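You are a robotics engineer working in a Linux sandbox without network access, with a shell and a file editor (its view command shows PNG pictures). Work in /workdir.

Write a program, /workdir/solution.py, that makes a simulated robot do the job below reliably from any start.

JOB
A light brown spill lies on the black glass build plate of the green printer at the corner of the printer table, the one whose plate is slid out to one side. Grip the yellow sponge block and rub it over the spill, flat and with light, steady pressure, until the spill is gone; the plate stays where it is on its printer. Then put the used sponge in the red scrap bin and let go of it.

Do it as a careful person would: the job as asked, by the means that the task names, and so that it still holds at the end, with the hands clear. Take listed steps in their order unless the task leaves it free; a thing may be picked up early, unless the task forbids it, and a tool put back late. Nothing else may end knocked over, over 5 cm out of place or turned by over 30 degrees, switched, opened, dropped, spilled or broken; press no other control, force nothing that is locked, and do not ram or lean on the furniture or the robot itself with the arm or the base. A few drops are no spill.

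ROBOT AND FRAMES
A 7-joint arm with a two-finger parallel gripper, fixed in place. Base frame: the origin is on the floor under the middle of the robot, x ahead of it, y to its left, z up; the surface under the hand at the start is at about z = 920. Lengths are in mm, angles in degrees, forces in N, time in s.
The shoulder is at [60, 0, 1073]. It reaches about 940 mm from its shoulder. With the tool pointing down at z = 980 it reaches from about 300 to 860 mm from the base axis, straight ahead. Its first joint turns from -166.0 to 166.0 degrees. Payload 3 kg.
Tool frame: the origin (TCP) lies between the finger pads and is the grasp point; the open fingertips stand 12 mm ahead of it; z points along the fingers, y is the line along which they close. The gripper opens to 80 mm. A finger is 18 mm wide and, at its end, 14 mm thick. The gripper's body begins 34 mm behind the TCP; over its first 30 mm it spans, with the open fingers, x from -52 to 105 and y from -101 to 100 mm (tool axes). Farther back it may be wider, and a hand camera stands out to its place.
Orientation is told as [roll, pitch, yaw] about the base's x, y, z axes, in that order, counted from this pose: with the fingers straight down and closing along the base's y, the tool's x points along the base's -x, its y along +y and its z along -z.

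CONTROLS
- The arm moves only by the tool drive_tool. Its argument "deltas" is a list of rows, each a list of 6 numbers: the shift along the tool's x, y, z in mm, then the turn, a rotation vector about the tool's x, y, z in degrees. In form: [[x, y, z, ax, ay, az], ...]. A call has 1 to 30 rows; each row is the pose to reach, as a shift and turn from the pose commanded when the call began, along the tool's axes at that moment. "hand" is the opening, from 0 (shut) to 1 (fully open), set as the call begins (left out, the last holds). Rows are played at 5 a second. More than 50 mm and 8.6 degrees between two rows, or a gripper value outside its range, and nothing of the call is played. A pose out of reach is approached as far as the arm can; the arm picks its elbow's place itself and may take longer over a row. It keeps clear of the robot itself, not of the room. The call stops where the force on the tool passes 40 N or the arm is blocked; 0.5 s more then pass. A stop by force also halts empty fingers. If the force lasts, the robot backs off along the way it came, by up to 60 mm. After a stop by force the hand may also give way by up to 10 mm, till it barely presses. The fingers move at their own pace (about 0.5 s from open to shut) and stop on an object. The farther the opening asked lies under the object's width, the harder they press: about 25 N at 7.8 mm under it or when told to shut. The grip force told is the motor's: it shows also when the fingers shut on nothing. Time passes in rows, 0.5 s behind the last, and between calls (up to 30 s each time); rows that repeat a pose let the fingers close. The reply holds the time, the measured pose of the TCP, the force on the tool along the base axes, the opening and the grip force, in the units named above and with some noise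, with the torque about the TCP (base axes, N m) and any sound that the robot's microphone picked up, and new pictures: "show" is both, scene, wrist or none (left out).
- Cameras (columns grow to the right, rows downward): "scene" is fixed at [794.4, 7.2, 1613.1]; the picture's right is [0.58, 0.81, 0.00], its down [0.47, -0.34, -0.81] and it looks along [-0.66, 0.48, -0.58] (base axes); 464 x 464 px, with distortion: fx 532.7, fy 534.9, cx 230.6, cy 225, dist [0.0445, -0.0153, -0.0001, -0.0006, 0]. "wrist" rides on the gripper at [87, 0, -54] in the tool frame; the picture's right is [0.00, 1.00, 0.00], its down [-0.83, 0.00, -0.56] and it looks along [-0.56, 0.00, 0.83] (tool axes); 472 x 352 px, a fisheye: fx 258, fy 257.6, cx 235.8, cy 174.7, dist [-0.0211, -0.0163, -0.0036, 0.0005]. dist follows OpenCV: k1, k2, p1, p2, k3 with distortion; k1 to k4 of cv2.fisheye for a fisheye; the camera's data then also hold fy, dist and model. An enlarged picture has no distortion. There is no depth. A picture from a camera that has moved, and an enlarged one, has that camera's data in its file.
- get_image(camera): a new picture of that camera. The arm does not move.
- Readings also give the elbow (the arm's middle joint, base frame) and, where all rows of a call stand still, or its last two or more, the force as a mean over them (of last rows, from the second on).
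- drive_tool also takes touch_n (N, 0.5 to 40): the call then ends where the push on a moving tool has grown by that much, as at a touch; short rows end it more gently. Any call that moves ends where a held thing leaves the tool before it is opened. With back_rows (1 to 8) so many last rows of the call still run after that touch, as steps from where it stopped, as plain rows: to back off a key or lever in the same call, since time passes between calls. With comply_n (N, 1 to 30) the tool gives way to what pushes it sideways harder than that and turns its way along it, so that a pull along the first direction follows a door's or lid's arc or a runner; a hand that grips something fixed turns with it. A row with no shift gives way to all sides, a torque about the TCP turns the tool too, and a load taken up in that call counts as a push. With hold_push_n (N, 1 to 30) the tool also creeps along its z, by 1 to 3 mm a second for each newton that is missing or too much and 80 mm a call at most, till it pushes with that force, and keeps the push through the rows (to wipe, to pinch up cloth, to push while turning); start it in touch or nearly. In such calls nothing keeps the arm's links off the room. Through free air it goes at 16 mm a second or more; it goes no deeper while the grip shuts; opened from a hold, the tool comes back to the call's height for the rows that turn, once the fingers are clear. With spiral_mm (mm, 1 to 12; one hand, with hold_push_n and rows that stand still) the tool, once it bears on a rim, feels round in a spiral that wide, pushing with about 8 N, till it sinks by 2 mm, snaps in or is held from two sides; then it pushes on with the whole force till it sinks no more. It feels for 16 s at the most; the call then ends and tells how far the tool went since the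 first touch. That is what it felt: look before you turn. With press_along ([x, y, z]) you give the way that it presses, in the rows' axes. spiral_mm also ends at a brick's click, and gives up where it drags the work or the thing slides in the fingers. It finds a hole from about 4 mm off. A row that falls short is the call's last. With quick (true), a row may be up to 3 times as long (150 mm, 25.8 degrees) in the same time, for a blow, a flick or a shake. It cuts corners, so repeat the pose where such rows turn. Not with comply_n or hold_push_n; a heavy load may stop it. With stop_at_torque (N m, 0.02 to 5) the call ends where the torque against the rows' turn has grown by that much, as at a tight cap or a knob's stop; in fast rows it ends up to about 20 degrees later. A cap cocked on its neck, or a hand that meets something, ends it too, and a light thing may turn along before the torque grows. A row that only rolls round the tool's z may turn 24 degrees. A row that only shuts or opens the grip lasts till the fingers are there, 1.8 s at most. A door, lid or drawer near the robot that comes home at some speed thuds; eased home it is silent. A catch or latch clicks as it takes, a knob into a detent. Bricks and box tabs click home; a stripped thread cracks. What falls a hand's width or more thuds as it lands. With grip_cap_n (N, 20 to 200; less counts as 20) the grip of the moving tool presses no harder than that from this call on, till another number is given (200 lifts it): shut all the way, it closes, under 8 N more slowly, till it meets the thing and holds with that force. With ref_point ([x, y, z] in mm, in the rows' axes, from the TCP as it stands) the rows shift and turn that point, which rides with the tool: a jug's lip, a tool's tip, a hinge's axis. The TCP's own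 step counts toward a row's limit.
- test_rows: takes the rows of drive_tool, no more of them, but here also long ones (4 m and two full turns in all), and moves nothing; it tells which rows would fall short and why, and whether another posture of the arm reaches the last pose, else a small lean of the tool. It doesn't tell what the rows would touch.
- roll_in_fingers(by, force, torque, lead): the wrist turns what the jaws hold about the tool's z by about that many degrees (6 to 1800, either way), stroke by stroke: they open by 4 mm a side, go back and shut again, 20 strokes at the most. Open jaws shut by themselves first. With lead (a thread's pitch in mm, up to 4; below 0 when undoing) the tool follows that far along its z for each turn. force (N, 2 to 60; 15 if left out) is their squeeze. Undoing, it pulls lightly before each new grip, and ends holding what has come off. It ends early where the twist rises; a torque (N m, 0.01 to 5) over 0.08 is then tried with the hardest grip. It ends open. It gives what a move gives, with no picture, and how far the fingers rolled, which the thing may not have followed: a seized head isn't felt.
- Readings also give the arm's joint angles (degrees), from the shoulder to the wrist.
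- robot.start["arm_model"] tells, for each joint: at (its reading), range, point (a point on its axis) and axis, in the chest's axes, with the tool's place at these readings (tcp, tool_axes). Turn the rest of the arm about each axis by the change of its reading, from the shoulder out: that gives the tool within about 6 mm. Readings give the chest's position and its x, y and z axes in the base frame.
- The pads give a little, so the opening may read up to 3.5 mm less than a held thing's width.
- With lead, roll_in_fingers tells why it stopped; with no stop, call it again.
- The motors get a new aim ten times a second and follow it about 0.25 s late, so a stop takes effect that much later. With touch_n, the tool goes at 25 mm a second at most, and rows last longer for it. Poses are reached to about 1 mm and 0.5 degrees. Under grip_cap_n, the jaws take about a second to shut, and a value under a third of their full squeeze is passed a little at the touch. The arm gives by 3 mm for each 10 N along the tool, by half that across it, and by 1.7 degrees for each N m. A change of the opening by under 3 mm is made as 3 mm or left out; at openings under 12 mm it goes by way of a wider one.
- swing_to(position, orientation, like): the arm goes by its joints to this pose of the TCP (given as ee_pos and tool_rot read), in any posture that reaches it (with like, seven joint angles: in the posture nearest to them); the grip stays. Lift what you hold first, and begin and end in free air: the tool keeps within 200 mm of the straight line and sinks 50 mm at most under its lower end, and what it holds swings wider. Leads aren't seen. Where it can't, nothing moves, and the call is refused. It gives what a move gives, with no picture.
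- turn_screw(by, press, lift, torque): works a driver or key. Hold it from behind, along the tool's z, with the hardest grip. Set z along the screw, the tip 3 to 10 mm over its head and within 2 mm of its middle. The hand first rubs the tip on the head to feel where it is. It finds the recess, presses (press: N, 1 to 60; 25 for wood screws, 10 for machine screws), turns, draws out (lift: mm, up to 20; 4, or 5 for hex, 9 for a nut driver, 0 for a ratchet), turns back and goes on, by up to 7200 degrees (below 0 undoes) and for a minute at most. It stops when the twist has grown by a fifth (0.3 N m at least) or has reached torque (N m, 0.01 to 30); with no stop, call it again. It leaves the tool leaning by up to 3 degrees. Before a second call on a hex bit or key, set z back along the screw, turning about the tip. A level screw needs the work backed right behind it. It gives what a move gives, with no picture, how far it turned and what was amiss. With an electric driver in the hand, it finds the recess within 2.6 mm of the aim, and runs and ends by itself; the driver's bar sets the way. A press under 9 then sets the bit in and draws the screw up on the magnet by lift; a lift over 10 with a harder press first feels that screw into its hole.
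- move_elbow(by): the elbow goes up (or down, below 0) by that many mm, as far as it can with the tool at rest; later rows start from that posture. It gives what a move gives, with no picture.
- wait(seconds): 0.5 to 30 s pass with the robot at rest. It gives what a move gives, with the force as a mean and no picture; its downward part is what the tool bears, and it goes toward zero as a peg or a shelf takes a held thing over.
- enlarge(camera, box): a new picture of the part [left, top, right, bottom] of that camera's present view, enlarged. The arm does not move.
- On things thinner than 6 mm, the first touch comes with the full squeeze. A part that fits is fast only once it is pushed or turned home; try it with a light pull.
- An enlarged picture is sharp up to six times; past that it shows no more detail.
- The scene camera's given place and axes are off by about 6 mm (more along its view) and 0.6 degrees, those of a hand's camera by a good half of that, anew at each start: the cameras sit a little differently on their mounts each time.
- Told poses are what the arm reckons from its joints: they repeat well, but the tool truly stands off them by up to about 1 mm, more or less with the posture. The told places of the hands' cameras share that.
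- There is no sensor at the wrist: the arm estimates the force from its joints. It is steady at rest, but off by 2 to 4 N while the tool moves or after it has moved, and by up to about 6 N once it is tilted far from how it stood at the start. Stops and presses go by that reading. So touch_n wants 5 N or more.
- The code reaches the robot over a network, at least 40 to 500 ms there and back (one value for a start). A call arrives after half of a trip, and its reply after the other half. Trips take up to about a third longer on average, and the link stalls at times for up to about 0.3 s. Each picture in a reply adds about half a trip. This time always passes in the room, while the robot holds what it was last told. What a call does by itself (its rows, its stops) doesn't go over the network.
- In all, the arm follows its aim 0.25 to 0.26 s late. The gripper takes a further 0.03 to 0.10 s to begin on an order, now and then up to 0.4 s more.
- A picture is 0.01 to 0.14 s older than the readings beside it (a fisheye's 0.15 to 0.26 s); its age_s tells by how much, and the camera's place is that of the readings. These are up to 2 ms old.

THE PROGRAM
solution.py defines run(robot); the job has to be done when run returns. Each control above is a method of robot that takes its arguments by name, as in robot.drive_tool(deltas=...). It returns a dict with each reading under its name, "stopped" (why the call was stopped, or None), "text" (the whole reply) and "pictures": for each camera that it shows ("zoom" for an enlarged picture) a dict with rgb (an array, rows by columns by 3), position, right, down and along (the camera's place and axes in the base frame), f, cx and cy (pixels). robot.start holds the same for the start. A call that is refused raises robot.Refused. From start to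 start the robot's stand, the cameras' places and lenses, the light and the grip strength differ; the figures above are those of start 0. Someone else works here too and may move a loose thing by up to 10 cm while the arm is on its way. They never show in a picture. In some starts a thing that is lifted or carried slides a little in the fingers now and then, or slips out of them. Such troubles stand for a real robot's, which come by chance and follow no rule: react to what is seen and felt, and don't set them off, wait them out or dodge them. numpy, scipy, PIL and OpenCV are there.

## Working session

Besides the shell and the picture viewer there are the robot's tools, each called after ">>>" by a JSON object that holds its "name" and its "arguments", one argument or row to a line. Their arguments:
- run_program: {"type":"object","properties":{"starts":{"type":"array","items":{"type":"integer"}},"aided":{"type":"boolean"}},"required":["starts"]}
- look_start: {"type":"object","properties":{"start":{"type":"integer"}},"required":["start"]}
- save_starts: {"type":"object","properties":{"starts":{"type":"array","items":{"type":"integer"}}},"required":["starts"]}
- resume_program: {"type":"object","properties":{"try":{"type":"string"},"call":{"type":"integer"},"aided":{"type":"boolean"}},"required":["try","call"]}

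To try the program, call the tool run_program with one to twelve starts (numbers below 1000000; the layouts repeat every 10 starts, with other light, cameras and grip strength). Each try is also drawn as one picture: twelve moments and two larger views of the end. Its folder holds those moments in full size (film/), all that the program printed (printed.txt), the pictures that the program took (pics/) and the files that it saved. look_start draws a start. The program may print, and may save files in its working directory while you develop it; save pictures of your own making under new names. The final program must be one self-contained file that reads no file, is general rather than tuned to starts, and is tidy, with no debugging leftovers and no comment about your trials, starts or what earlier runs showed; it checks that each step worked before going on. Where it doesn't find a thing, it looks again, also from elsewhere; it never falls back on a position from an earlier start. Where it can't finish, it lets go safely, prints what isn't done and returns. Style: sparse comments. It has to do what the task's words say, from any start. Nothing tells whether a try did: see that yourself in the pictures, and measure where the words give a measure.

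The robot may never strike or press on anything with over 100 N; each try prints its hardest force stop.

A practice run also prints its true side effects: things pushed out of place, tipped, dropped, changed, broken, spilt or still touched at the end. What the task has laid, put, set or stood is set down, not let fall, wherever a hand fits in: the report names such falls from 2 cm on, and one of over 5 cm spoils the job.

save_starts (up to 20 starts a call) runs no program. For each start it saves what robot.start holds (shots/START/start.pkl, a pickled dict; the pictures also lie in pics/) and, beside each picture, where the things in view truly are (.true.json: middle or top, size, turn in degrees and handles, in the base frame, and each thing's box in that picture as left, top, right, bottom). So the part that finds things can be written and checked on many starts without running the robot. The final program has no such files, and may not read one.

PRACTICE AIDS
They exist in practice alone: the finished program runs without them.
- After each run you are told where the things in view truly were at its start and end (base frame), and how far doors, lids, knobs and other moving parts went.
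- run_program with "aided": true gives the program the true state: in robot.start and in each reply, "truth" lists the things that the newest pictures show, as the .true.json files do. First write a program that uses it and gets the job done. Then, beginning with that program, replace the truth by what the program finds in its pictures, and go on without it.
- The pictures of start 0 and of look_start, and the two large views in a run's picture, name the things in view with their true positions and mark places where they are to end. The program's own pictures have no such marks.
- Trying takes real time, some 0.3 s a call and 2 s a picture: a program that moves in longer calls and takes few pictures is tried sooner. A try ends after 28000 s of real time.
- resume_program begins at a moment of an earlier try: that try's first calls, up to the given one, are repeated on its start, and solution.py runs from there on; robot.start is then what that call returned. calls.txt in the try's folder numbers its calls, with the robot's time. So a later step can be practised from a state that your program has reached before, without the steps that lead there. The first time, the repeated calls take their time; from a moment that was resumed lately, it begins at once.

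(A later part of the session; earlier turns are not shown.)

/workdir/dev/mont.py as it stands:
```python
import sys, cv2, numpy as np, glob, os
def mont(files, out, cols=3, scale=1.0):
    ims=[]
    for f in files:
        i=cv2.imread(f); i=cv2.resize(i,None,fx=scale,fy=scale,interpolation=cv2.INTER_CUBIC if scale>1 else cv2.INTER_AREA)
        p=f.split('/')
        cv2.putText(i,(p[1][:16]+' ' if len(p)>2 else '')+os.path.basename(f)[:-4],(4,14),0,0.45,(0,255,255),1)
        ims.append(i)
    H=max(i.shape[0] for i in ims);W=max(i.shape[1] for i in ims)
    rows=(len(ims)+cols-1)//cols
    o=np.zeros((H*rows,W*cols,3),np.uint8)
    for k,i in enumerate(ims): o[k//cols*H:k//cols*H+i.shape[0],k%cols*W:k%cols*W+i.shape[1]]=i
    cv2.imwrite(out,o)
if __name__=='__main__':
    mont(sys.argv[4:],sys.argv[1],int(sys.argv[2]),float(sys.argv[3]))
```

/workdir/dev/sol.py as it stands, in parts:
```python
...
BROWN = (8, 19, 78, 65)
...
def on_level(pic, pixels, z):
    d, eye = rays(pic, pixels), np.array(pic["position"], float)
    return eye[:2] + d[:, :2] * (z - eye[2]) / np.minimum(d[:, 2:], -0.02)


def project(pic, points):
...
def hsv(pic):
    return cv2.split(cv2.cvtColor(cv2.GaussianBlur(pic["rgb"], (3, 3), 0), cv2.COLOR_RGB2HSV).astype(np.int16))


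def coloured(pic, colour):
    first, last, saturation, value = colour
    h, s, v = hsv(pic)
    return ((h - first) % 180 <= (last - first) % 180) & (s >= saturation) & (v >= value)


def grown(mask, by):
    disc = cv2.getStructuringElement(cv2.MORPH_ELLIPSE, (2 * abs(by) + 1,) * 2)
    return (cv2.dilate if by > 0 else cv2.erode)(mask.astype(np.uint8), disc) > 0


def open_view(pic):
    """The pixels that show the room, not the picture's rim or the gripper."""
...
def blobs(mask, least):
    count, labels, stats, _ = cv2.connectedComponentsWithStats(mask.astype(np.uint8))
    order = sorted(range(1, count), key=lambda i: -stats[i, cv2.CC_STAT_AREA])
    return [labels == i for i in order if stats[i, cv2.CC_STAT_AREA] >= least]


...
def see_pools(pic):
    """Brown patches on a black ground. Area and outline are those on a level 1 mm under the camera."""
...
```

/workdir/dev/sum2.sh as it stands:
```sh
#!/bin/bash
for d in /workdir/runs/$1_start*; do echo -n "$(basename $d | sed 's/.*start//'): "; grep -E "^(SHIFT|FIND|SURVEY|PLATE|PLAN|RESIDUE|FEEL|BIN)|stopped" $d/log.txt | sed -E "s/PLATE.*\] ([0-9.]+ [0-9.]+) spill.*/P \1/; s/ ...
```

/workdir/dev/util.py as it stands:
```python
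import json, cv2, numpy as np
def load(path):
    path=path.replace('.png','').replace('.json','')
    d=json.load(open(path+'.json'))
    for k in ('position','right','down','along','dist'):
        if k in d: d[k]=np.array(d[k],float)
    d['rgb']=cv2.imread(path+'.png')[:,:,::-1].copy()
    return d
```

>>> {"name": "run_program", "arguments": {
  "starts": [40,41,42,43,44,45,46,47,48,49,50,53]
}}

```text
start 40: the program ran to its end; ended at 218 s after 115 calls; force stops 0; side effects: none; picture: runs/022_start40/film.png
truly, at the start (base frame, mm): sponge middle [60.0, 890.0, 934.0]; scrap bin top [100.0, 460.0, 924.0], turned 0.0 degrees; scrap bin middle [100.0, 460.0, 955.0], turned 0.0 degrees; filament tangle middle [101.0, 455.0, 931.0], turned 47.0 degrees; microfibre cloth middle [92.0, 703.0, 921.0], its own corners [[-1.0, 593.0, 921.0], [196.0, 608.0, 921.0], [182.0, 806.0, 921.0], [-15.0, 791.0, 921.0]], 100% lying open; curved visor middle [-133.0, 628.0, 1010.0], turned -4.0 degrees; headband middle [-130.0, 669.0, 926.0], turned -4.0 degrees; memory stick middle [497.0, 547.0, 977.0], turned -125.0 degrees; bed glue dauber middle [-70.0, 850.0, 972.0], turned 0.0 degrees
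truly, at the end (base frame, mm): sponge middle [102.0, 475.0, 953.0]; scrap bin top [100.0, 460.0, 924.0], turned 0.0 degrees; scrap bin middle [100.0, 460.0, 955.0], turned 0.0 degrees; filament tangle middle [102.0, 457.0, 931.0], turned 46.0 degrees; curved visor middle [-133.0, 628.0, 1010.0], turned -4.0 degrees; microfibre cloth middle [92.0, 703.0, 921.0], its own corners [[-1.0, 593.0, 921.0], [196.0, 608.0, 921.0], [182.0, 806.0, 921.0], [-15.0, 791.0, 921.0]], 100% lying open; headband middle [-130.0, 669.0, 926.0], turned -4.0 degrees; memory stick middle [497.0, 547.0, 977.0], turned -125.0 degrees; bed glue dauber middle [-70.0, 850.0, 972.0], turned 0.0 degrees
truly, parts that move: printer one feed wheel turns from 0 (shut) to 360 (open) degrees: -0 at the start, -0 to -0 on the way, -0 at the end; printer one idler lever turns from 0 (shut) to 50 (open) degrees: -0 at the start, -0 to -0 on the way, -0 at the end; printer one bed slides from 0 (shut) to 75 (open) mm: 75 at the start, 75 to 75 on the way, 75 at the end; printer one arm slides from 0 (shut) to 62 (open) mm: -0 at the start, -0 to -0 on the way, -0 at the end; printer one lift carriage slides from 0 (shut) to 40 (open) mm: 40 at the start, 40 to 40 on the way, 40 at the end; printer one heat button slides from 0 (shut) to 3 (open) mm: -0 at the start, -0 to -0 on the way, -0 at the end; printer one print button slides from 0 (shut) to 3 (open) mm: -0 at the start, -0 to -0 on the way, -0 at the end; printer one home button slides from 0 (shut) to 3 (open) mm: -0 at the start, -0 to -0 on the way, -0 at the end
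The spill is wiped up.
The sponge is in the scrap bin.

start 41: the program ran to its end; ended at 143 s after 82 calls; force stops 0; side effects: none; picture: runs/022_start41/film.png
truly, at the start (base frame, mm): sponge middle [160.0, 840.0, 934.0]; scrap bin top [200.0, 410.0, 924.0], turned 0.0 degrees; glass build plate middle [686.0, 402.0, 988.0], turned -125.0 degrees; printer one bed middle [686.0, 402.0, 981.0], slid to 75.0 (shut 0.0, open 75.0); printer one feed wheel middle [706.0, 480.0, 1108.0], turned to -0.0 degrees (shut 0.0, open 360.0); filament spool middle [825.0, 329.0, 1280.0], turned 145.0 degrees; printer one idler lever middle [724.0, 482.0, 1130.0], turned to -0.0 degrees (shut 0.0, open 50.0); memory stick middle [597.0, 497.0, 977.0], turned -125.0 degrees; printer one arm middle [816.0, 356.0, 1105.0], slid to -0.0 (shut 0.0, open 62.0); scrap bin middle [200.0, 410.0, 955.0], turned 0.0 degrees; filament tangle middle [201.0, 405.0, 931.0], turned 47.0 degrees; printer one lift carriage middle [844.0, 357.0, 1106.0], slid to 40.0 (shut 0.0, open 40.0)
truly, at the end (base frame, mm): sponge middle [207.0, 432.0, 953.0]; scrap bin top [200.0, 410.0, 924.0], turned 0.0 degrees; scrap bin middle [200.0, 410.0, 955.0], turned 0.0 degrees; filament tangle middle [201.0, 405.0, 931.0], turned 46.0 degrees; curved visor middle [-33.0, 578.0, 1010.0], turned -4.0 degrees; microfibre cloth middle [192.0, 653.0, 921.0], its own corners [[99.0, 543.0, 921.0], [296.0, 558.0, 921.0], [282.0, 756.0, 921.0], [85.0, 741.0, 921.0]], 100% lying open; headband middle [-30.0, 619.0, 926.0], turned -4.0 degrees; memory stick middle [597.0, 497.0, 977.0], turned -125.0 degrees; bed glue dauber middle [30.0, 800.0, 972.0], turned 0.0 degrees
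truly, parts that move: printer one bed slides from 0 (shut) to 75 (open) mm: 75 at the start, 75 to 75 on the way, 75 at the end; printer one feed wheel turns from 0 (shut) to 360 (open) degrees: -0 at the start, -0 to -0 on the way, -0 at the end; printer one idler lever turns from 0 (shut) to 50 (open) degrees: -0 at the start, -0 to -0 on the way, -0 at the end; printer one arm slides from 0 (shut) to 62 (open) mm: -0 at the start, -0 to -0 on the way, -0 at the end; printer one lift carriage slides from 0 (shut) to 40 (open) mm: 40 at the start, 40 to 40 on the way, 40 at the end; printer one power switch turns from 0 (shut) to 50 (open) degrees: 50 at the start, 50 to 50 on the way, 50 at the end; printer two arm slides from 0 (shut) to 62 (open) mm: -0 at the start, -0 to -0 on the way, -0 at the end; printer one print button slides from 0 (shut) to 3 (open) mm: -0 at the start, -0 to -0 on the way, -0 at the end
The spill is wiped up.
The sponge is in the scrap bin.

start 42: the program ran to its end; ended at 144 s after 81 calls; force stops 0; side effects: none; picture: runs/022_start42/film.png
truly, at the start (base frame, mm): sponge middle [110.0, 840.0, 934.0]; scrap bin top [150.0, 410.0, 924.0], turned 0.0 degrees; printer one feed wheel middle [656.0, 480.0, 1108.0], turned to -0.0 degrees (shut 0.0, open 360.0); printer one idler lever middle [674.0, 482.0, 1130.0], turned to -0.0 degrees (shut 0.0, open 50.0); memory stick middle [547.0, 497.0, 977.0], turned -125.0 degrees; glass build plate middle [636.0, 402.0, 988.0], turned -125.0 degrees; filament spool middle [775.0, 329.0, 1280.0], turned 145.0 degrees; printer one bed middle [636.0, 402.0, 981.0], slid to 75.0 (shut 0.0, open 75.0); scrap bin middle [150.0, 410.0, 955.0], turned 0.0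 degrees; printer one arm middle [766.0, 356.0, 1105.0], slid to -0.0 (shut 0.0, open 62.0); filament tangle middle [151.0, 405.0, 931.0], turned 47.0 degrees; printer one home button middle [594.0, 548.0, 960.0], slid to -0.0 (shut 0.0, open 3.0); printer one lift carriage middle [794.0, 357.0, 1106.0], slid to 40.0 (shut 0.0, open 40.0)
truly, at the end (base frame, mm): sponge middle [153.0, 424.0, 953.0]; scrap bin top [150.0, 410.0, 924.0], turned 0.0 degrees; scrap bin middle [150.0, 410.0, 955.0], turned 0.0 degrees; filament tangle middle [152.0, 406.0, 931.0], turned 46.0 degrees; curved visor middle [-83.0, 578.0, 1010.0], turned -4.0 degrees; microfibre cloth middle [142.0, 653.0, 921.0], its own corners [[49.0, 543.0, 921.0], [246.0, 558.0, 921.0], [232.0, 756.0, 921.0], [35.0, 741.0, 921.0]], 100% lying open; headband middle [-80.0, 619.0, 926.0], turned -4.0 degrees; memory stick middle [547.0, 497.0, 977.0], turned -125.0 degrees; bed glue dauber middle [-20.0, 800.0, 972.0], turned 0.0 degrees
truly, parts that move: printer one feed wheel turns from 0 (shut) to 360 (open) degrees: -0 at the start, -0 to -0 on the way, -0 at the end; printer one idler lever turns from 0 (shut) to 50 (open) degrees: -0 at the start, -0 to -0 on the way, -0 at the end; printer one bed slides from 0 (shut) to 75 (open) mm: 75 at the start, 75 to 75 on the way, 75 at the end; printer one arm slides from 0 (shut) to 62 (open) mm: -0 at the start, -0 to -0 on the way, -0 at the end; printer one home button slides from 0 (shut) to 3 (open) mm: -0 at the start, -0 to -0 on the way, -0 at the end; printer one lift carriage slides from 0 (shut) to 40 (open) mm: 40 at the start, 40 to 40 on the way, 40 at the end; printer one heat button slides from 0 (shut) to 3 (open) mm: -0 at the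 start, -0 to -0 on the way, -0 at the end; printer one power switch turns from 0 (shut) to 50 (open) degrees: 50 at the start, 50 to 50 on the way, 50 at the end
The spill is wiped up.
The sponge is in the scrap bin.

start 43: the program ran to its end; ended at 175 s after 105 calls; force stops 0; side effects: none; picture: runs/022_start43/film.png
truly, at the start (base frame, mm): sponge middle [60.0, 890.0, 934.0]; scrap bin top [100.0, 460.0, 924.0], turned 0.0 degrees; scrap bin middle [100.0, 460.0, 955.0], turned 0.0 degrees; filament tangle middle [101.0, 455.0, 931.0], turned 47.0 degrees; curved visor middle [-133.0, 628.0, 1010.0], turned -4.0 degrees; microfibre cloth middle [92.0, 703.0, 921.0], its own corners [[-1.0, 593.0, 921.0], [196.0, 608.0, 921.0], [182.0, 806.0, 921.0], [-15.0, 791.0, 921.0]], 100% lying open
truly, at the end (base frame, mm): sponge middle [102.0, 472.0, 953.0]; scrap bin top [100.0, 460.0, 924.0], turned 0.0 degrees; scrap bin middle [100.0, 460.0, 955.0], turned 0.0 degrees; filament tangle middle [102.0, 456.0, 931.0], turned 46.0 degrees; curved visor middle [-133.0, 628.0, 1010.0], turned -4.0 degrees; microfibre cloth middle [92.0, 703.0, 921.0], its own corners [[-1.0, 593.0, 921.0], [196.0, 608.0, 921.0], [182.0, 806.0, 921.0], [-15.0, 791.0, 921.0]], 100% lying open; headband middle [-130.0, 669.0, 926.0], turned -4.0 degrees; memory stick middle [497.0, 547.0, 977.0], turned -125.0 degrees; bed glue dauber middle [-70.0, 850.0, 972.0], turned 0.0 degrees
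truly, parts that move: printer one feed wheel turns from 0 (shut) to 360 (open) degrees: -0 at the start, -0 to -0 on the way, -0 at the end; printer one idler lever turns from 0 (shut) to 50 (open) degrees: -0 at the start, -0 to -0 on the way, -0 at the end; printer one bed slides from 0 (shut) to 75 (open) mm: 75 at the start, 75 to 75 on the way, 75 at the end; printer one arm slides from 0 (shut) to 62 (open) mm: -0 at the start, -0 to -0 on the way, -0 at the end; printer one lift carriage slides from 0 (shut) to 40 (open) mm: 40 at the start, 40 to 40 on the way, 40 at the end; printer one power switch turns from 0 (shut) to 50 (open) degrees: 50 at the start, 50 to 50 on the way, 50 at the end; printer one print button slides from 0 (shut) to 3 (open) mm: -0 at the start, -0 to -0 on the way, -0 at the end; printer one home button slides from 0 (shut) to 3 (open) mm: -0 at the start, -0 to -0 on the way, -0 at the end
The spill is wiped up.
The sponge is in the scrap bin.

start 44: the program ran to its end; ended at 145 s after 84 calls; force stops 0; side effects: none; picture: runs/022_start44/film.png
truly, at the start (base frame, mm): sponge middle [160.0, 840.0, 934.0]; scrap bin top [200.0, 410.0, 924.0], turned 0.0 degrees; curved visor middle [-33.0, 578.0, 1010.0], turned -4.0 degrees; curved visor middle [-208.0, 598.0, 1010.0], turned 3.0 degrees; headband middle [-30.0, 619.0, 926.0], turned -4.0 degrees; scrap bin middle [200.0, 410.0, 955.0], turned 0.0 degrees; filament tangle middle [201.0, 405.0, 931.0], turned 47.0 degrees; microfibre cloth middle [192.0, 653.0, 921.0], its own corners [[99.0, 543.0, 921.0], [296.0, 558.0, 921.0], [282.0, 756.0, 921.0], [85.0, 741.0, 921.0]], 100% lying open
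truly, at the end (base frame, mm): sponge middle [204.0, 430.0, 953.0]; scrap bin top [200.0, 410.0, 924.0], turned 0.0 degrees; scrap bin middle [200.0, 410.0, 955.0], turned 0.0 degrees; filament tangle middle [201.0, 406.0, 931.0], turned 47.0 degrees; curved visor middle [-33.0, 578.0, 1010.0], turned -4.0 degrees; microfibre cloth middle [192.0, 653.0, 921.0], its own corners [[99.0, 543.0, 921.0], [296.0, 558.0, 921.0], [282.0, 756.0, 921.0], [85.0, 741.0, 921.0]], 100% lying open; headband middle [-30.0, 619.0, 926.0], turned -4.0 degrees; memory stick middle [597.0, 497.0, 977.0], turned -125.0 degrees; bed glue dauber middle [30.0, 800.0, 972.0], turned 0.0 degrees
truly, parts that move: printer one feed wheel turns from 0 (shut) to 360 (open) degrees: -0 at the start, -0 to -0 on the way, -0 at the end; printer one idler lever turns from 0 (shut) to 50 (open) degrees: -0 at the start, -0 to -0 on the way, -0 at the end; printer one arm slides from 0 (shut) to 62 (open) mm: -0 at the start, -0 to -0 on the way, -0 at the end; printer one bed slides from 0 (shut) to 75 (open) mm: 75 at the start, 75 to 75 on the way, 75 at the end; printer one lift carriage slides from 0 (shut) to 40 (open) mm: 40 at the start, 40 to 40 on the way, 40 at the end; printer one print button slides from 0 (shut) to 3 (open) mm: -0 at the start, -0 to -0 on the way, -0 at the end; printer one home button slides from 0 (shut) to 3 (open) mm: -0 at the start, -0 to -0 on the way, -0 at the end; printer one heat button slides from 0 (shut) to 3 (open) mm: -0 at the start, -0 to -0 on the way, -0 at the end
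The spill is wiped up.
The sponge is in the scrap bin.

start 45: the program ran to its end; ended at 196 s after 91 calls; force stops 0; side effects: none; picture: runs/022_start45/film.png
truly, at the start (base frame, mm): sponge middle [110.0, 840.0, 934.0]; scrap bin top [150.0, 410.0, 924.0], turned 0.0 degrees; scrap bin middle [150.0, 410.0, 955.0], turned 0.0 degrees; filament tangle middle [151.0, 405.0, 931.0], turned 47.0 degrees; curved visor middle [-83.0, 578.0, 1010.0], turned -4.0 degrees; microfibre cloth middle [142.0, 653.0, 921.0], its own corners [[49.0, 543.0, 921.0], [246.0, 558.0, 921.0], [232.0, 756.0, 921.0], [35.0, 741.0, 921.0]], 100% lying open; memory stick middle [547.0, 497.0, 977.0], turned -125.0 degrees
truly, at the end (base frame, mm): sponge middle [150.0, 420.0, 953.0]; scrap bin top [150.0, 410.0, 924.0], turned 0.0 degrees; scrap bin middle [150.0, 410.0, 955.0], turned 0.0 degrees; filament tangle middle [152.0, 405.0, 931.0], turned 47.0 degrees; curved visor middle [-83.0, 578.0, 1010.0], turned -4.0 degrees; microfibre cloth middle [142.0, 653.0, 921.0], its own corners [[49.0, 543.0, 921.0], [246.0, 558.0, 921.0], [232.0, 756.0, 921.0], [35.0, 741.0, 921.0]], 100% lying open; headband middle [-80.0, 619.0, 926.0], turned -4.0 degrees; memory stick middle [547.0, 497.0, 977.0], turned -125.0 degrees; bed glue dauber middle [-20.0, 800.0, 972.0], turned 0.0 degrees
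truly, parts that move: printer one feed wheel turns from 0 (shut) to 360 (open) degrees: -0 at the start, -0 to -0 on the way, -0 at the end; printer one idler lever turns from 0 (shut) to 50 (open) degrees: -0 at the start, -0 to -0 on the way, -0 at the end; printer one arm slides from 0 (shut) to 62 (open) mm: -0 at the start, -0 to -0 on the way, -0 at the end; printer one bed slides from 0 (shut) to 75 (open) mm: 75 at the start, 75 to 75 on the way, 75 at the end; printer one lift carriage slides from 0 (shut) to 40 (open) mm: 40 at the start, 40 to 40 on the way, 40 at the end; printer one print button slides from 0 (shut) to 3 (open) mm: -0 at the start, -0 to -0 on the way, -0 at the end; printer one home button slides from 0 (shut) to 3 (open) mm: -0 at the start, -0 to -0 on the way, -0 at the end; printer one heat button slides from 0 (shut) to 3 (open) mm: -0 at the start, -0 to -0 on the way, -0 at the end
The spill is wiped up.
The sponge is in the scrap bin.

start 46: the program ran to its end; ended at 24 s after 24 calls; force stops 0; side effects: none; picture: runs/022_start46/film.png
truly, at the start (base frame, mm): sponge middle [60.0, 890.0, 934.0]; scrap bin top [100.0, 460.0, 924.0], turned 0.0 degrees; curved visor middle [-133.0, 628.0, 1010.0], turned -4.0 degrees; curved visor middle [-308.0, 648.0, 1010.0], turned 3.0 degrees; scrap bin middle [100.0, 460.0, 955.0], turned 0.0 degrees; filament tangle middle [101.0, 455.0, 931.0], turned 47.0 degrees; headband middle [-130.0, 669.0, 926.0], turned -4.0 degrees
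truly, at the end (base frame, mm): sponge middle [60.0, 890.0, 934.0]; scrap bin top [100.0, 460.0, 924.0], turned 0.0 degrees; curved visor middle [-133.0, 628.0, 1010.0], turned -4.0 degrees; scrap bin middle [100.0, 460.0, 955.0], turned 0.0 degrees; filament tangle middle [101.0, 455.0, 931.0], turned 47.0 degrees; headband middle [-130.0, 669.0, 926.0], turned -4.0 degrees; curved visor middle [-308.0, 648.0, 1010.0], turned 3.0 degrees
Stopped: the spill is nowhere to be seen
Not done: the spill is not wiped up.
Not done: the sponge is not in the scrap bin.

start 47: the program ran to its end; ended at 184 s after 86 calls; force stops 0; side effects: none; picture: runs/022_start47/film.png
truly, at the start (base frame, mm): sponge middle [160.0, 840.0, 934.0]; scrap bin top [200.0, 410.0, 924.0], turned 0.0 degrees; printer one feed wheel middle [706.0, 480.0, 1108.0], turned to -0.0 degrees (shut 0.0, open 360.0); glass build plate middle [686.0, 402.0, 988.0], turned -125.0 degrees; printer one idler lever middle [724.0, 482.0, 1130.0], turned to -0.0 degrees (shut 0.0, open 50.0); printer one bed middle [686.0, 402.0, 981.0], slid to 75.0 (shut 0.0, open 75.0); memory stick middle [597.0, 497.0, 977.0], turned -125.0 degrees; filament spool middle [825.0, 329.0, 1280.0], turned 145.0 degrees; scrap bin middle [200.0, 410.0, 955.0], turned 0.0 degrees; printer one arm middle [816.0, 356.0, 1105.0], slid to -0.0 (shut 0.0, open 62.0); filament tangle middle [201.0, 405.0, 931.0], turned 47.0 degrees; printer one print button middle [628.0, 525.0, 960.0], slid to -0.0 (shut 0.0, open 3.0); printer one lift carriage middle [844.0, 357.0, 1106.0], slid to 40.0 (shut 0.0, open 40.0)
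truly, at the end (base frame, mm): sponge middle [206.0, 428.0, 953.0]; scrap bin top [200.0, 410.0, 924.0], turned 0.0 degrees; scrap bin middle [200.0, 410.0, 955.0], turned 0.0 degrees; filament tangle middle [202.0, 405.0, 931.0], turned 46.0 degrees; curved visor middle [-33.0, 578.0, 1010.0], turned -4.0 degrees; microfibre cloth middle [192.0, 653.0, 921.0], its own corners [[99.0, 543.0, 921.0], [296.0, 558.0, 921.0], [282.0, 756.0, 921.0], [85.0, 741.0, 921.0]], 100% lying open; headband middle [-30.0, 619.0, 926.0], turned -4.0 degrees; memory stick middle [597.0, 497.0, 977.0], turned -125.0 degrees; bed glue dauber middle [30.0, 800.0, 972.0], turned 0.0 degrees
truly, parts that move: printer one feed wheel turns from 0 (shut) to 360 (open) degrees: -0 at the start, -0 to -0 on the way, -0 at the end; printer one idler lever turns from 0 (shut) to 50 (open) degrees: -0 at the start, -0 to -0 on the way, -0 at the end; printer one bed slides from 0 (shut) to 75 (open) mm: 75 at the start, 75 to 75 on the way, 75 at the end; printer one arm slides from 0 (shut) to 62 (open) mm: -0 at the start, -0 to -0 on the way, -0 at the end; printer one print button slides from 0 (shut) to 3 (open) mm: -0 at the start, -0 to -0 on the way, -0 at the end; printer one lift carriage slides from 0 (shut) to 40 (open) mm: 40 at the start, 40 to 40 on the way, 40 at the end; printer one home button slides from 0 (shut) to 3 (open) mm: -0 at the start, -0 to -0 on the way, -0 at the end; printer one heat button slides from 0 (shut) to 3 (open) mm: -0 at the start, -0 to -0 on the way, -0 at the end
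The spill is wiped up.
The sponge is in the scrap bin.

start 48: the program ran to its end; ended at 140 s after 82 calls; force stops 0; side effects: none; picture: runs/022_start48/film.png
truly, at the start (base frame, mm): sponge middle [110.0, 840.0, 934.0]; scrap bin top [150.0, 410.0, 924.0], turned 0.0 degrees; curved visor middle [-83.0, 578.0, 1010.0], turned -4.0 degrees; headband middle [-80.0, 619.0, 926.0], turned -4.0 degrees; scrap bin middle [150.0, 410.0, 955.0], turned 0.0 degrees; filament tangle middle [151.0, 405.0, 931.0], turned 47.0 degrees; curved visor middle [-258.0, 598.0, 1010.0], turned 3.0 degrees; microfibre cloth middle [142.0, 653.0, 921.0], its own corners [[49.0, 543.0, 921.0], [246.0, 558.0, 921.0], [232.0, 756.0, 921.0], [35.0, 741.0, 921.0]], 100% lying open; bed glue dauber middle [-20.0, 800.0, 972.0], turned 0.0 degrees; glue dish middle [-20.0, 800.0, 926.0], turned 0.0 degrees
truly, at the end (base frame, mm): sponge middle [154.0, 419.0, 953.0]; scrap bin top [150.0, 410.0, 924.0], turned 0.0 degrees; scrap bin middle [150.0, 410.0, 955.0], turned 0.0 degrees; filament tangle middle [153.0, 406.0, 931.0], turned 45.0 degrees; curved visor middle [-83.0, 578.0, 1010.0], turned -4.0 degrees; microfibre cloth middle [142.0, 653.0, 921.0], its own corners [[49.0, 543.0, 921.0], [246.0, 558.0, 921.0], [232.0, 756.0, 921.0], [35.0, 741.0, 921.0]], 100% lying open; headband middle [-80.0, 619.0, 926.0], turned -4.0 degrees; memory stick middle [547.0, 497.0, 977.0], turned -125.0 degrees; bed glue dauber middle [-20.0, 800.0, 972.0], turned 0.0 degrees
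truly, parts that move: printer one feed wheel turns from 0 (shut) to 360 (open) degrees: -0 at the start, -0 to -0 on the way, -0 at the end; printer one idler lever turns from 0 (shut) to 50 (open) degrees: -0 at the start, -0 to -0 on the way, -0 at the end; printer one arm slides from 0 (shut) to 62 (open) mm: -0 at the start, -0 to -0 on the way, -0 at the end; printer one bed slides from 0 (shut) to 75 (open) mm: 75 at the start, 75 to 75 on the way, 75 at the end; printer one lift carriage slides from 0 (shut) to 40 (open) mm: 40 at the start, 40 to 40 on the way, 40 at the end; printer one print button slides from 0 (shut) to 3 (open) mm: -0 at the start, -0 to -0 on the way, -0 at the end; printer one home button slides from 0 (shut) to 3 (open) mm: -0 at the start, -0 to -0 on the way, -0 at the end; printer one heat button slides from 0 (shut) to 3 (open) mm: -0 at the start, -0 to -0 on the way, -0 at the end
The spill is wiped up.
The sponge is in the scrap bin.

start 49: the program ran to its end; ended at 183 s after 114 calls; force stops 0; side effects: none; picture: runs/022_start49/film.png
truly, at the start (base frame, mm): sponge middle [60.0, 890.0, 934.0]; scrap bin top [100.0, 460.0, 924.0], turned 0.0 degrees; printer one feed wheel middle [606.0, 530.0, 1108.0], turned to -0.0 degrees (shut 0.0, open 360.0); printer one idler lever middle [624.0, 532.0, 1130.0], turned to -0.0 degrees (shut 0.0, open 50.0); memory stick middle [497.0, 547.0, 977.0], turned -125.0 degrees; scrap bin middle [100.0, 460.0, 955.0], turned 0.0 degrees; glass build plate middle [586.0, 452.0, 988.0], turned -125.0 degrees; printer one bed middle [586.0, 452.0, 981.0], slid to 75.0 (shut 0.0, open 75.0); filament tangle middle [101.0, 455.0, 931.0], turned 47.0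 degrees; filament spool middle [725.0, 379.0, 1280.0], turned 145.0 degrees; printer one print button middle [528.0, 575.0, 960.0], slid to -0.0 (shut 0.0, open 3.0); printer one arm middle [716.0, 406.0, 1105.0], slid to -0.0 (shut 0.0, open 62.0); printer one home button middle [544.0, 598.0, 960.0], slid to -0.0 (shut 0.0, open 3.0)
truly, at the end (base frame, mm): sponge middle [98.0, 474.0, 953.0]; scrap bin top [100.0, 460.0, 924.0], turned 0.0 degrees; scrap bin middle [100.0, 460.0, 955.0], turned 0.0 degrees; filament tangle middle [102.0, 456.0, 931.0], turned 46.0 degrees; curved visor middle [-133.0, 628.0, 1010.0], turned -4.0 degrees; microfibre cloth middle [92.0, 703.0, 921.0], its own corners [[-1.0, 593.0, 921.0], [196.0, 608.0, 921.0], [182.0, 806.0, 921.0], [-15.0, 791.0, 921.0]], 100% lying open; headband middle [-130.0, 669.0, 926.0], turned -4.0 degrees; bed glue dauber middle [-70.0, 850.0, 972.0], turned 0.0 degrees; memory stick middle [497.0, 547.0, 977.0], turned -125.0 degrees
truly, parts that move: printer one feed wheel turns from 0 (shut) to 360 (open) degrees: -0 at the start, -0 to -0 on the way, -0 at the end; printer one idler lever turns from 0 (shut) to 50 (open) degrees: -0 at the start, -0 to -0 on the way, -0 at the end; printer one bed slides from 0 (shut) to 75 (open) mm: 75 at the start, 75 to 75 on the way, 75 at the end; printer one print button slides from 0 (shut) to 3 (open) mm: -0 at the start, -0 to -0 on the way, -0 at the end; printer one arm slides from 0 (shut) to 62 (open) mm: -0 at the start, -0 to -0 on the way, -0 at the end; printer one home button slides from 0 (shut) to 3 (open) mm: -0 at the start, -0 to -0 on the way, -0 at the end; printer one lift carriage slides from 0 (shut) to 40 (open) mm: 40 at the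 start, 40 to 40 on the way, 40 at the end; printer one heat button slides from 0 (shut) to 3 (open) mm: -0 at the start, -0 to -0 on the way, -0 at the end
The spill is wiped up.
The sponge is in the scrap bin.

start 50: the program ran to its end; ended at 166 s after 100 calls; force stops 0; side effects: none; picture: runs/022_start50/film.png
truly, at the start (base frame, mm): sponge middle [60.0, 890.0, 934.0]; scrap bin top [100.0, 460.0, 924.0], turned 0.0 degrees; glass build plate middle [586.0, 452.0, 988.0], turned -125.0 degrees; printer one bed middle [586.0, 452.0, 981.0], slid to 75.0 (shut 0.0, open 75.0); printer one feed wheel middle [606.0, 530.0, 1108.0], turned to -0.0 degrees (shut 0.0, open 360.0); printer one arm middle [716.0, 406.0, 1105.0], slid to -0.0 (shut 0.0, open 62.0); printer one idler lever middle [624.0, 532.0, 1130.0], turned to -0.0 degrees (shut 0.0, open 50.0); filament spool middle [725.0, 379.0, 1280.0], turned 145.0 degrees; printer one lift carriage middle [744.0, 407.0, 1106.0], slid to 40.0 (shut 0.0, open 40.0); memory stick middle [497.0, 547.0, 977.0], turned -125.0 degrees; printer one print button middle [528.0, 575.0, 960.0], slid to -0.0 (shut 0.0, open 3.0); printer one home button middle [544.0, 598.0, 960.0], slid to -0.0 (shut 0.0, open 3.0); printer one heat button middle [560.0, 621.0, 960.0], slid to -0.0 (shut 0.0, open 3.0); printer one power switch middle [813.0, 348.0, 973.0], turned to 50.0 degrees (shut 0.0, open 50.0)
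truly, at the end (base frame, mm): sponge middle [101.0, 472.0, 953.0]; scrap bin top [100.0, 460.0, 924.0], turned 0.0 degrees; scrap bin middle [100.0, 460.0, 955.0], turned 0.0 degrees; filament tangle middle [102.0, 456.0, 931.0], turned 46.0 degrees; curved visor middle [-133.0, 628.0, 1010.0], turned -4.0 degrees; microfibre cloth middle [92.0, 703.0, 921.0], its own corners [[-1.0, 593.0, 921.0], [196.0, 608.0, 921.0], [182.0, 806.0, 921.0], [-15.0, 791.0, 921.0]], 100% lying open; headband middle [-130.0, 669.0, 926.0], turned -4.0 degrees; memory stick middle [497.0, 547.0, 977.0], turned -125.0 degrees; bed glue dauber middle [-70.0, 850.0, 972.0], turned 0.0 degrees
truly, parts that move: printer one bed slides from 0 (shut) to 75 (open) mm: 75 at the start, 75 to 75 on the way, 75 at the end; printer one feed wheel turns from 0 (shut) to 360 (open) degrees: -0 at the start, -0 to -0 on the way, -0 at the end; printer one arm slides from 0 (shut) to 62 (open) mm: -0 at the start, -0 to -0 on the way, -0 at the end; printer one idler lever turns from 0 (shut) to 50 (open) degrees: -0 at the start, -0 to -0 on the way, -0 at the end; printer one lift carriage slides from 0 (shut) to 40 (open) mm: 40 at the start, 40 to 40 on the way, 40 at the end; printer one print button slides from 0 (shut) to 3 (open) mm: -0 at the start, -0 to -0 on the way, -0 at the end; printer one home button slides from 0 (shut) to 3 (open) mm: -0 at the start, -0 to -0 on the way, -0 at the end; printer one heat button slides from 0 (shut) to 3 (open) mm: -0 at the start, -0 to -0 on the way, -0 at the end
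The spill is wiped up.
The sponge is in the scrap bin.

start 53: the program ran to its end; ended at 209 s after 110 calls; force stops 0; side effects: none; picture: runs/022_start53/film.png
truly, at the start (base frame, mm): sponge middle [60.0, 890.0, 934.0]; scrap bin top [100.0, 460.0, 924.0], turned 0.0 degrees; filament spool middle [725.0, 379.0, 1280.0], turned 145.0 degrees; glass build plate middle [586.0, 452.0, 988.0], turned -125.0 degrees; printer one bed middle [586.0, 452.0, 981.0], slid to 75.0 (shut 0.0, open 75.0); printer one feed wheel middle [606.0, 530.0, 1108.0], turned to -0.0 degrees (shut 0.0, open 360.0); printer one arm middle [716.0, 406.0, 1105.0], slid to -0.0 (shut 0.0, open 62.0); printer one idler lever middle [624.0, 532.0, 1130.0], turned to -0.0 degrees (shut 0.0, open 50.0); printer one lift carriage middle [744.0, 407.0, 1106.0], slid to 40.0 (shut 0.0, open 40.0)
truly, at the end (base frame, mm): sponge middle [101.0, 474.0, 953.0]; scrap bin top [100.0, 460.0, 924.0], turned 0.0 degrees; scrap bin middle [100.0, 460.0, 955.0], turned 0.0 degrees; filament tangle middle [102.0, 456.0, 931.0], turned 46.0 degrees; curved visor middle [-133.0, 628.0, 1010.0], turned -4.0 degrees; microfibre cloth middle [92.0, 703.0, 921.0], its own corners [[-1.0, 593.0, 921.0], [196.0, 608.0, 921.0], [182.0, 806.0, 921.0], [-15.0, 791.0, 921.0]], 100% lying open; headband middle [-130.0, 669.0, 926.0], turned -4.0 degrees; memory stick middle [497.0, 547.0, 977.0], turned -125.0 degrees; bed glue dauber middle [-70.0, 850.0, 972.0], turned 0.0 degrees
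truly, parts that move: printer one bed slides from 0 (shut) to 75 (open) mm: 75 at the start, 75 to 75 on the way, 75 at the end; printer one feed wheel turns from 0 (shut) to 360 (open) degrees: -0 at the start, -0 to -0 on the way, -0 at the end; printer one arm slides from 0 (shut) to 62 (open) mm: -0 at the start, -0 to -0 on the way, -0 at the end; printer one idler lever turns from 0 (shut) to 50 (open) degrees: -0 at the start, -0 to -0 on the way, -0 at the end; printer one lift carriage slides from 0 (shut) to 40 (open) mm: 40 at the start, 40 to 40 on the way, 40 at the end; printer one print button slides from 0 (shut) to 3 (open) mm: -0 at the start, -0 to -0 on the way, -0 at the end; printer one home button slides from 0 (shut) to 3 (open) mm: -0 at the start, -0 to -0 on the way, -0 at the end; printer one heat button slides from 0 (shut) to 3 (open) mm: -0 at the start, -0 to -0 on the way, -0 at the end
The spill is wiped up.
The sponge is in the scrap bin.
```

```bash
cd /workdir; dev/sum2.sh 022 2>&1; cat > dev/t17.py <<'E'
import sys,glob; sys.path.insert(0,'dev')
from sol import *
from util import load
for f in sorted(glob.glob(sys.argv[1]+'/pics/*.png'))[:16]:
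    p=load(f); _,sat,val=hsv(p); view=open_view(p); out=[]
    for blob in blobs(grown(grown(coloured(p, BROWN) & view, -1), 1), 30):
        c=on_level(p,[np.argwhere(blob).mean(0)[::-1]],990)[0]
        if np.linalg.norm(c-[555,412])>110: continue
        ring = grown(blob, 5) & ~grown(blob, 2)
        a=val[ring] < 0.65 * np.median(val[blob]); b=sat[ring] * val[ring] < 255 * 22
        out.append((c.round().tolist(),int(blob.sum()),round(a.mean(),2),round(b.mean(),2),round((a&b).mean(),2),bool(view[ring].all())))
    u=project(p,np.array([555,412,990.])).round().astype(int)
    h=[int(x[u[1],u[0]]) for x in hsv(p)] if 0<=u[0]<val.shape[1] and 0<=u[1]<val.shape[0] else None
    print(f[-13:],u,h,out,len(see_pools(p)))
E
python3 dev/t17.py runs/022_start46 | sed 's/np.float64//g'; python3 dev/mont.py /tmp/m1.png 4 0.9 runs/022_start46/pics/003_scene.png $(ls runs/022_start46/pics/*wrist.png | sed -n '2,12p')
```

```text
40: ;cal 6;FIND spill +3;P 989.7 55.6;SURVEY 5;turn 19;turn 18;fetch 41;wipe 75;FEEL 1008.7;R0;R0;BIN [ 99 461] 0.98; F 3.8
41: ;cal 6;P 993.0 55.1;SURVEY 2;turn 42;wipe 67;FEEL 1009.4;R0;R0;BIN [200 413] 0.98; F 1.3
42: ;cal 6;P 989.2 55.3;SURVEY 2;turn 59;wipe 73;3 to [85.4, 826.4, 977.8, 149.1, 29.9] off [-0.3, 0.3, -0.2, 0.0, 0.0] Fz 0.3 stopped in r;FEEL 1010.0;R0;R0;BIN [149 411] 0.98; F 2.5
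43: ;cal 6;P 992.9 55.5;SURVEY 2;turn 19;fetch 44;3 to [58.7, 866.4, 941.6, 133.1, 30.4] off [0.3, -0.1, 0.5, 0.0, 0.0] Fz -0.3 {'hand': 0.5;wipe 75;FEEL 1008.4;R0;R0;BIN [101 459] 0.98; F 2.4
44: ;cal 6;P 992.3 55.0;SURVEY 2;turn 47;wipe 56;FEEL 1008.9;R0;R0;BIN [199 413] 0.98; F 2.5
45: ;cal 6;FIND spill +3;P 991.3 54.4;SURVEY 5;turn 61;wipe 73;FEEL 1009.1;R0;R0;BIN [148 410] 0.98; F 2.6
46: ;cal 6;awk: cmd. line:1: fatal: division by zero attempted
47: ;cal 6;P 993.7 55.1;SURVEY 2;turn 42;wipe 65;FEEL 1008.1;R0;R0;BIN [198 409] 0.98; F 2.9
48: ;cal 6;P 991.1 55.4;SURVEY 2;turn 58;wipe 70;FEEL 1008.8;R0;R0;BIN [149 406] 0.99; F 2.6
49: ;cal 6;FIND spill +3;P 988.7 54.6;SURVEY 5;turn 16;turn 8;fetch 31;wipe 75;FEEL 1009.2;R0;R0;BIN [ 98 460] 0.98; F 3.5
50: ;cal 6;P 990.6 55.5;SURVEY 2;turn 20;fetch 47;wipe 75;FEEL 1008.0;R0;R0;BIN [100 458] 0.98; F 2.7
53: ;cal 6;P 990.1 55.6;SURVEY 2;turn 32;turn 24;fetch 50;3 to [38.2, 867.6, 941.0, 132.5, 30.1] off [0.1, 0.2, 0.9, -0.2, 0.0] Fz 0.4 {'hand': 0.5};3 to [38.3, 867.8, 941.9, 132.3, 30.1] off [0.0, -0.1, 0.0, 0.0, -0.1] Fz -1.3 {'hand': 0.;wipe 75;3 to [349.7, 622.9, 941.0, 57.9, 29.9] off [0.2, -0.6, 0.8, -0.1, 0.0] Fz -0.2 {'hand': 0.;FEEL 1008.4;R0;R0;BIN [ 98 458] 0.98; F 1.9
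000_scene.png [ 80 256] [15, 166, 143] [([563.0, 420.0], 451, (0.99), (1.0), (0.99), True), ([635.0, 445.0], 30, (0.8), (0.9), (0.7), True)] 1
000_wrist.png [244 319] [14, 115, 142] [] 0
002_wrist.png [244 319] [13, 114, 141] [] 0
003_scene.png [ 80 256] [15, 166, 143] [([563.0, 420.0], 448, (0.99), (1.0), (0.99), True)] 1
005_wrist.png [ 84 241] [13, 127, 139] [] 0
006_scene.png [ 80 256] [15, 168, 143] [([563.0, 420.0], 447, (0.99), (1.0), (0.99), True)] 1
008_wrist.png [ 84 241] [14, 127, 139] [] 0
009_scene.png [ 80 256] [15, 169, 142] [([563.0, 420.0], 450, (0.99), (1.0), (0.99), True)] 1
011_wrist.png [ 84 241] [14, 127, 137] [] 0
012_scene.png [ 80 256] [15, 166, 144] [([563.0, 420.0], 448, (0.99), (1.0), (0.99), True), ([636.0, 445.0], 31, (0.81), (0.94), (0.75), True)] 1
014_wrist.png [ 84 241] [14, 128, 131] [] 0
015_scene.png [ 80 256] [15, 167, 142] [([563.0, 420.0], 450, (0.99), (1.0), (0.99), True)] 1
017_wrist.png [ 84 241] [14, 128, 139] [] 0
018_scene.png [ 80 256] [15, 168, 143] [([563.0, 420.0], 447, (0.99), (1.0), (0.99), True)] 1
020_wrist.png [  6 167] [13, 130, 131] [([554.0, 412.0], 166, (1.0), (1.0), (1.0), False)] 0
021_scene.png [ 80 256] [15, 166, 144] [([563.0, 420.0], 449, (0.99), (1.0), (0.99), True), ([636.0, 446.0], 37, (0.82), (0.99), (0.81), True)] 1
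```

View /tmp/m1.png

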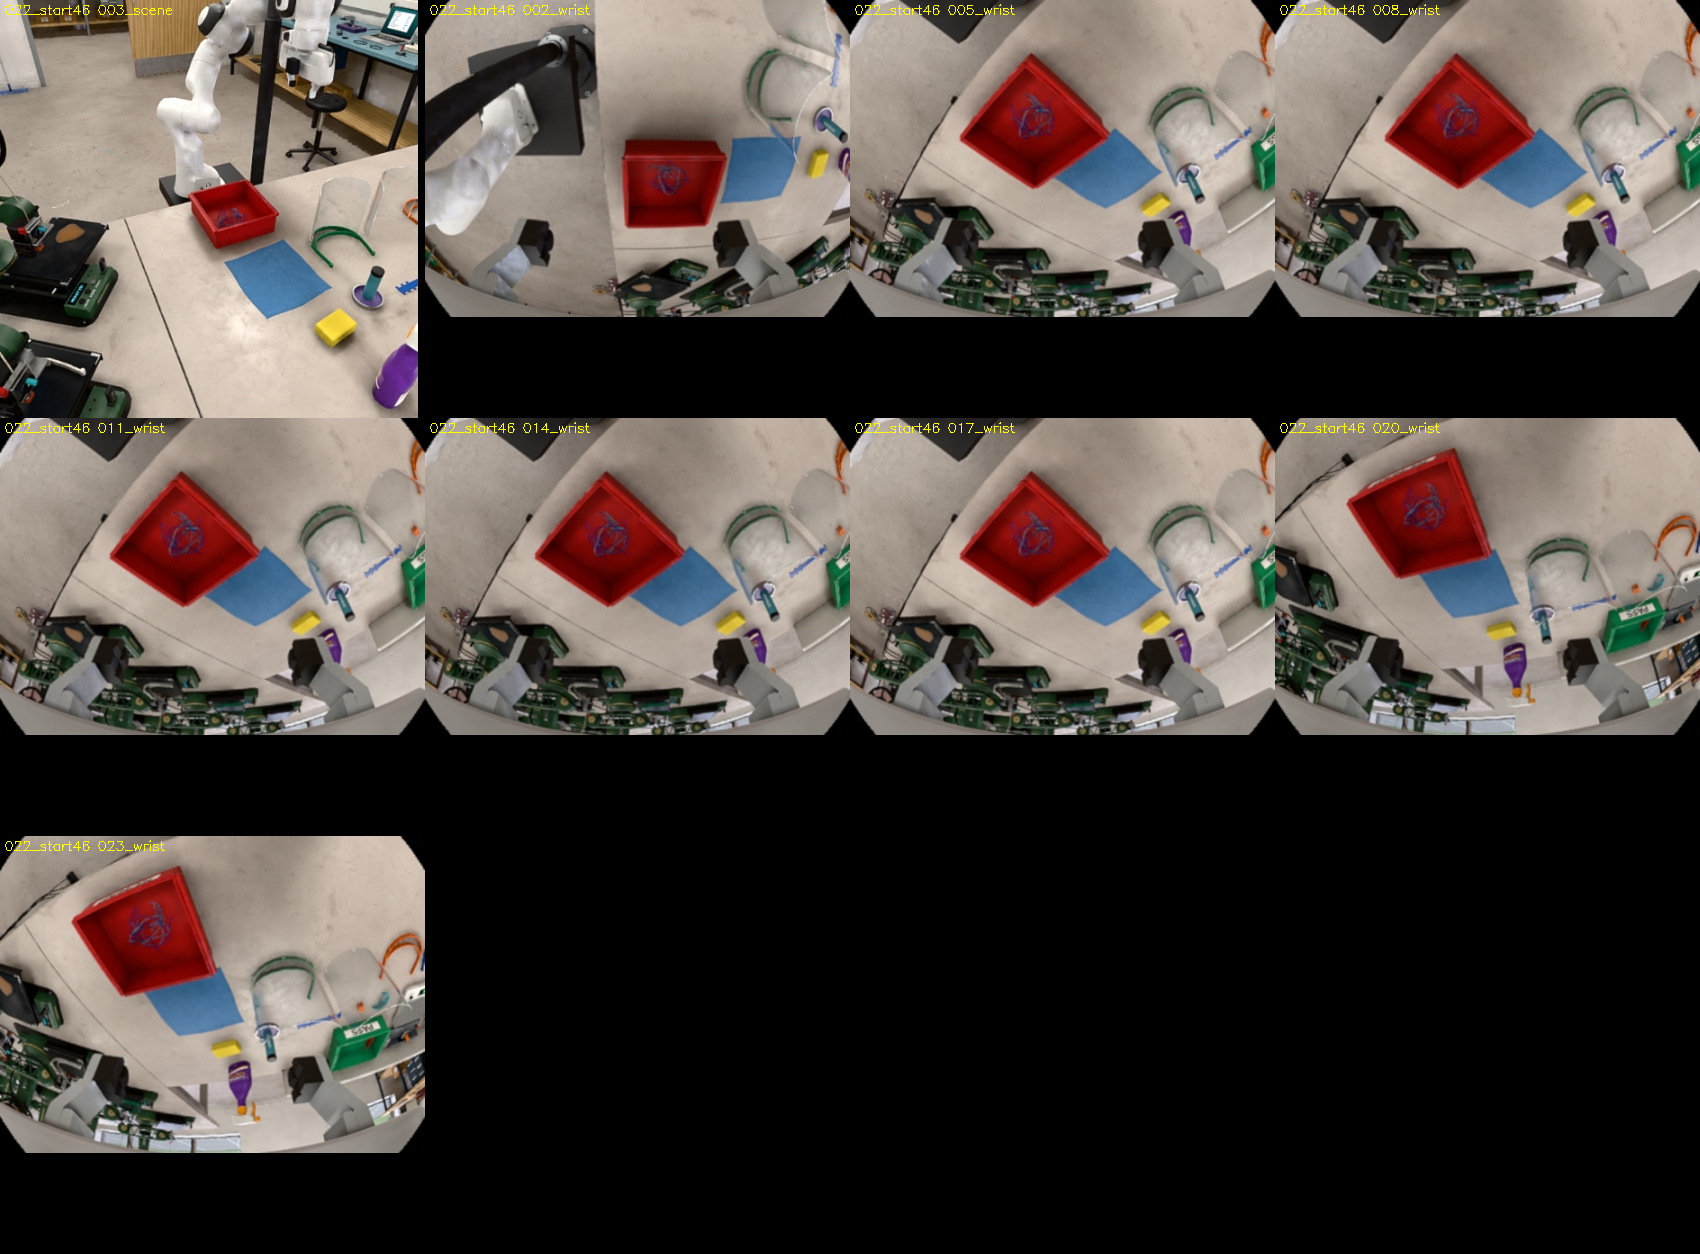

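```bash
cd /workdir; grep -v "pic " runs/022_start46/log.txt | cut -c1-260; cat runs/022_start46/pics/000_wrist.json | head -c 400; echo; for s in 42 43 53; do grep stopped runs/022_start$s/log.txt | cut -c1-260; done; for d in runs/0{14,16,17,18,19,20,22}_start*; do awk -v d=$d '/ off \[/{s=$0; sub(/.* off \[/,"",s); sub(/\].*/,"",s); split(s,a,", "); if (a[1]^2+a[2]^2+a[3]^2>16 || a[4]^2>4 || a[5]^2>4) if ($0 !~ /stopped/) print d": "substr($0,1,130)}' $d/log.txt; done | grep -v start46 | head -20
```

```text
3 to [-141.9, 385.4, 1276.0, 0.0, 0.1] off [0.0, 0.0, 0.0, 0.0, 0.0] Fz 0.1 {'hand': 1.0} 
13 to [60.0, 400.0, 1270.0, 90.0, 14.0] off [-99.7, -7.4, 3.2, -44.4, -7.0] Fz 0.3  
10 to [289.4, 327.7, 1270.0, 55.0, 14.0] off [-329.5, 64.8, 3.2, -9.5, -7.0] Fz 0.6  
FIND pair of finger pads +2
SHIFT [ 3.4  0.5 -2.1] pics 6
7 to [60.0, 400.0, 1270.0, 90.0, 14.0] off [-100.1, -7.5, 3.2, -44.5, -7.0] Fz 0.8  
10 to [289.4, 327.7, 1270.0, 55.0, 14.0] off [-329.5, 64.8, 3.2, -9.5, -7.0] Fz 0.7  
15 to [435.9, 136.8, 1270.0, 20.0, 14.0] off [-476.0, 255.7, 3.2, 25.5, -7.0] Fz 0.7  
8 to [-43.5, 386.4, 1270.0, 105.0, 14.0] off [2.2, 3.1, 1.3, -31.7, -3.6] Fz 1.6  
19 to [460.0, 0.0, 1270.0, 0.0, 14.0] off [-501.3, 389.5, 1.4, 73.3, -3.6] Fz 1.6  
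{"position": [-227.8, 384.1, 1328.9], "right": [-0.0005, 1.0, 0.0019], "down": [0.8272, -0.0007, 0.562], "along": [0.562, 0.0018, -0.8272], "f": 258.0, "cx": 235.8, "cy": 174.7, "fy": 257.6, "dist": [-0.0211, -0.0163, -0.0036, 0.0005], "model": "fisheye", "age_s": 0.199}
3 to [85.4, 826.4, 977.8, 149.1, 29.9] off [-0.3, 0.3, -0.2, 0.0, 0.0] Fz 0.3  stopped in row 3: the held thing left the tool; the commanded pose is now the measured one
3 to [58.7, 866.4, 941.6, 133.1, 30.4] off [0.3, -0.1, 0.5, 0.0, 0.0] Fz -0.3 {'hand': 0.5} stopped in row 3: the held thing left the tool; the commanded pose is now the measured one
3 to [38.2, 867.6, 941.0, 132.5, 30.1] off [0.1, 0.2, 0.9, -0.2, 0.0] Fz 0.4 {'hand': 0.5} stopped in row 3: the held thing left the tool; the commanded pose is now the measured one
3 to [38.3, 867.8, 941.9, 132.3, 30.1] off [0.0, -0.1, 0.0, 0.0, -0.1] Fz -1.3 {'hand': 0.5} stopped in row 2: the held thing left the tool; the commanded pose is now the measured one
3 to [349.7, 622.9, 941.0, 57.9, 29.9] off [0.2, -0.6, 0.8, -0.1, 0.0] Fz -0.2 {'hand': 0.5} stopped in row 3: the held thing left the tool; the commanded pose is now the measured one
runs/017_start2: 23 to [596.1, 350.7, 1087.5, 55.4, 30.0] off [3.4, 1.3, -2.5, 0.1, -0.2] Fz -0.7  
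runs/020_start5: 23 to [598.4, 351.1, 1084.6, 55.4, 30.0] off [2.1, 3.1, 2.2, 0.4, -0.2] Fz 1.0  
```

>>> {"name": "save_starts", "arguments": {
  "starts": [46]
}}

```text
shots/46: start.pkl, pics/000_scene.true.json, pics/000_wrist.true.json
```

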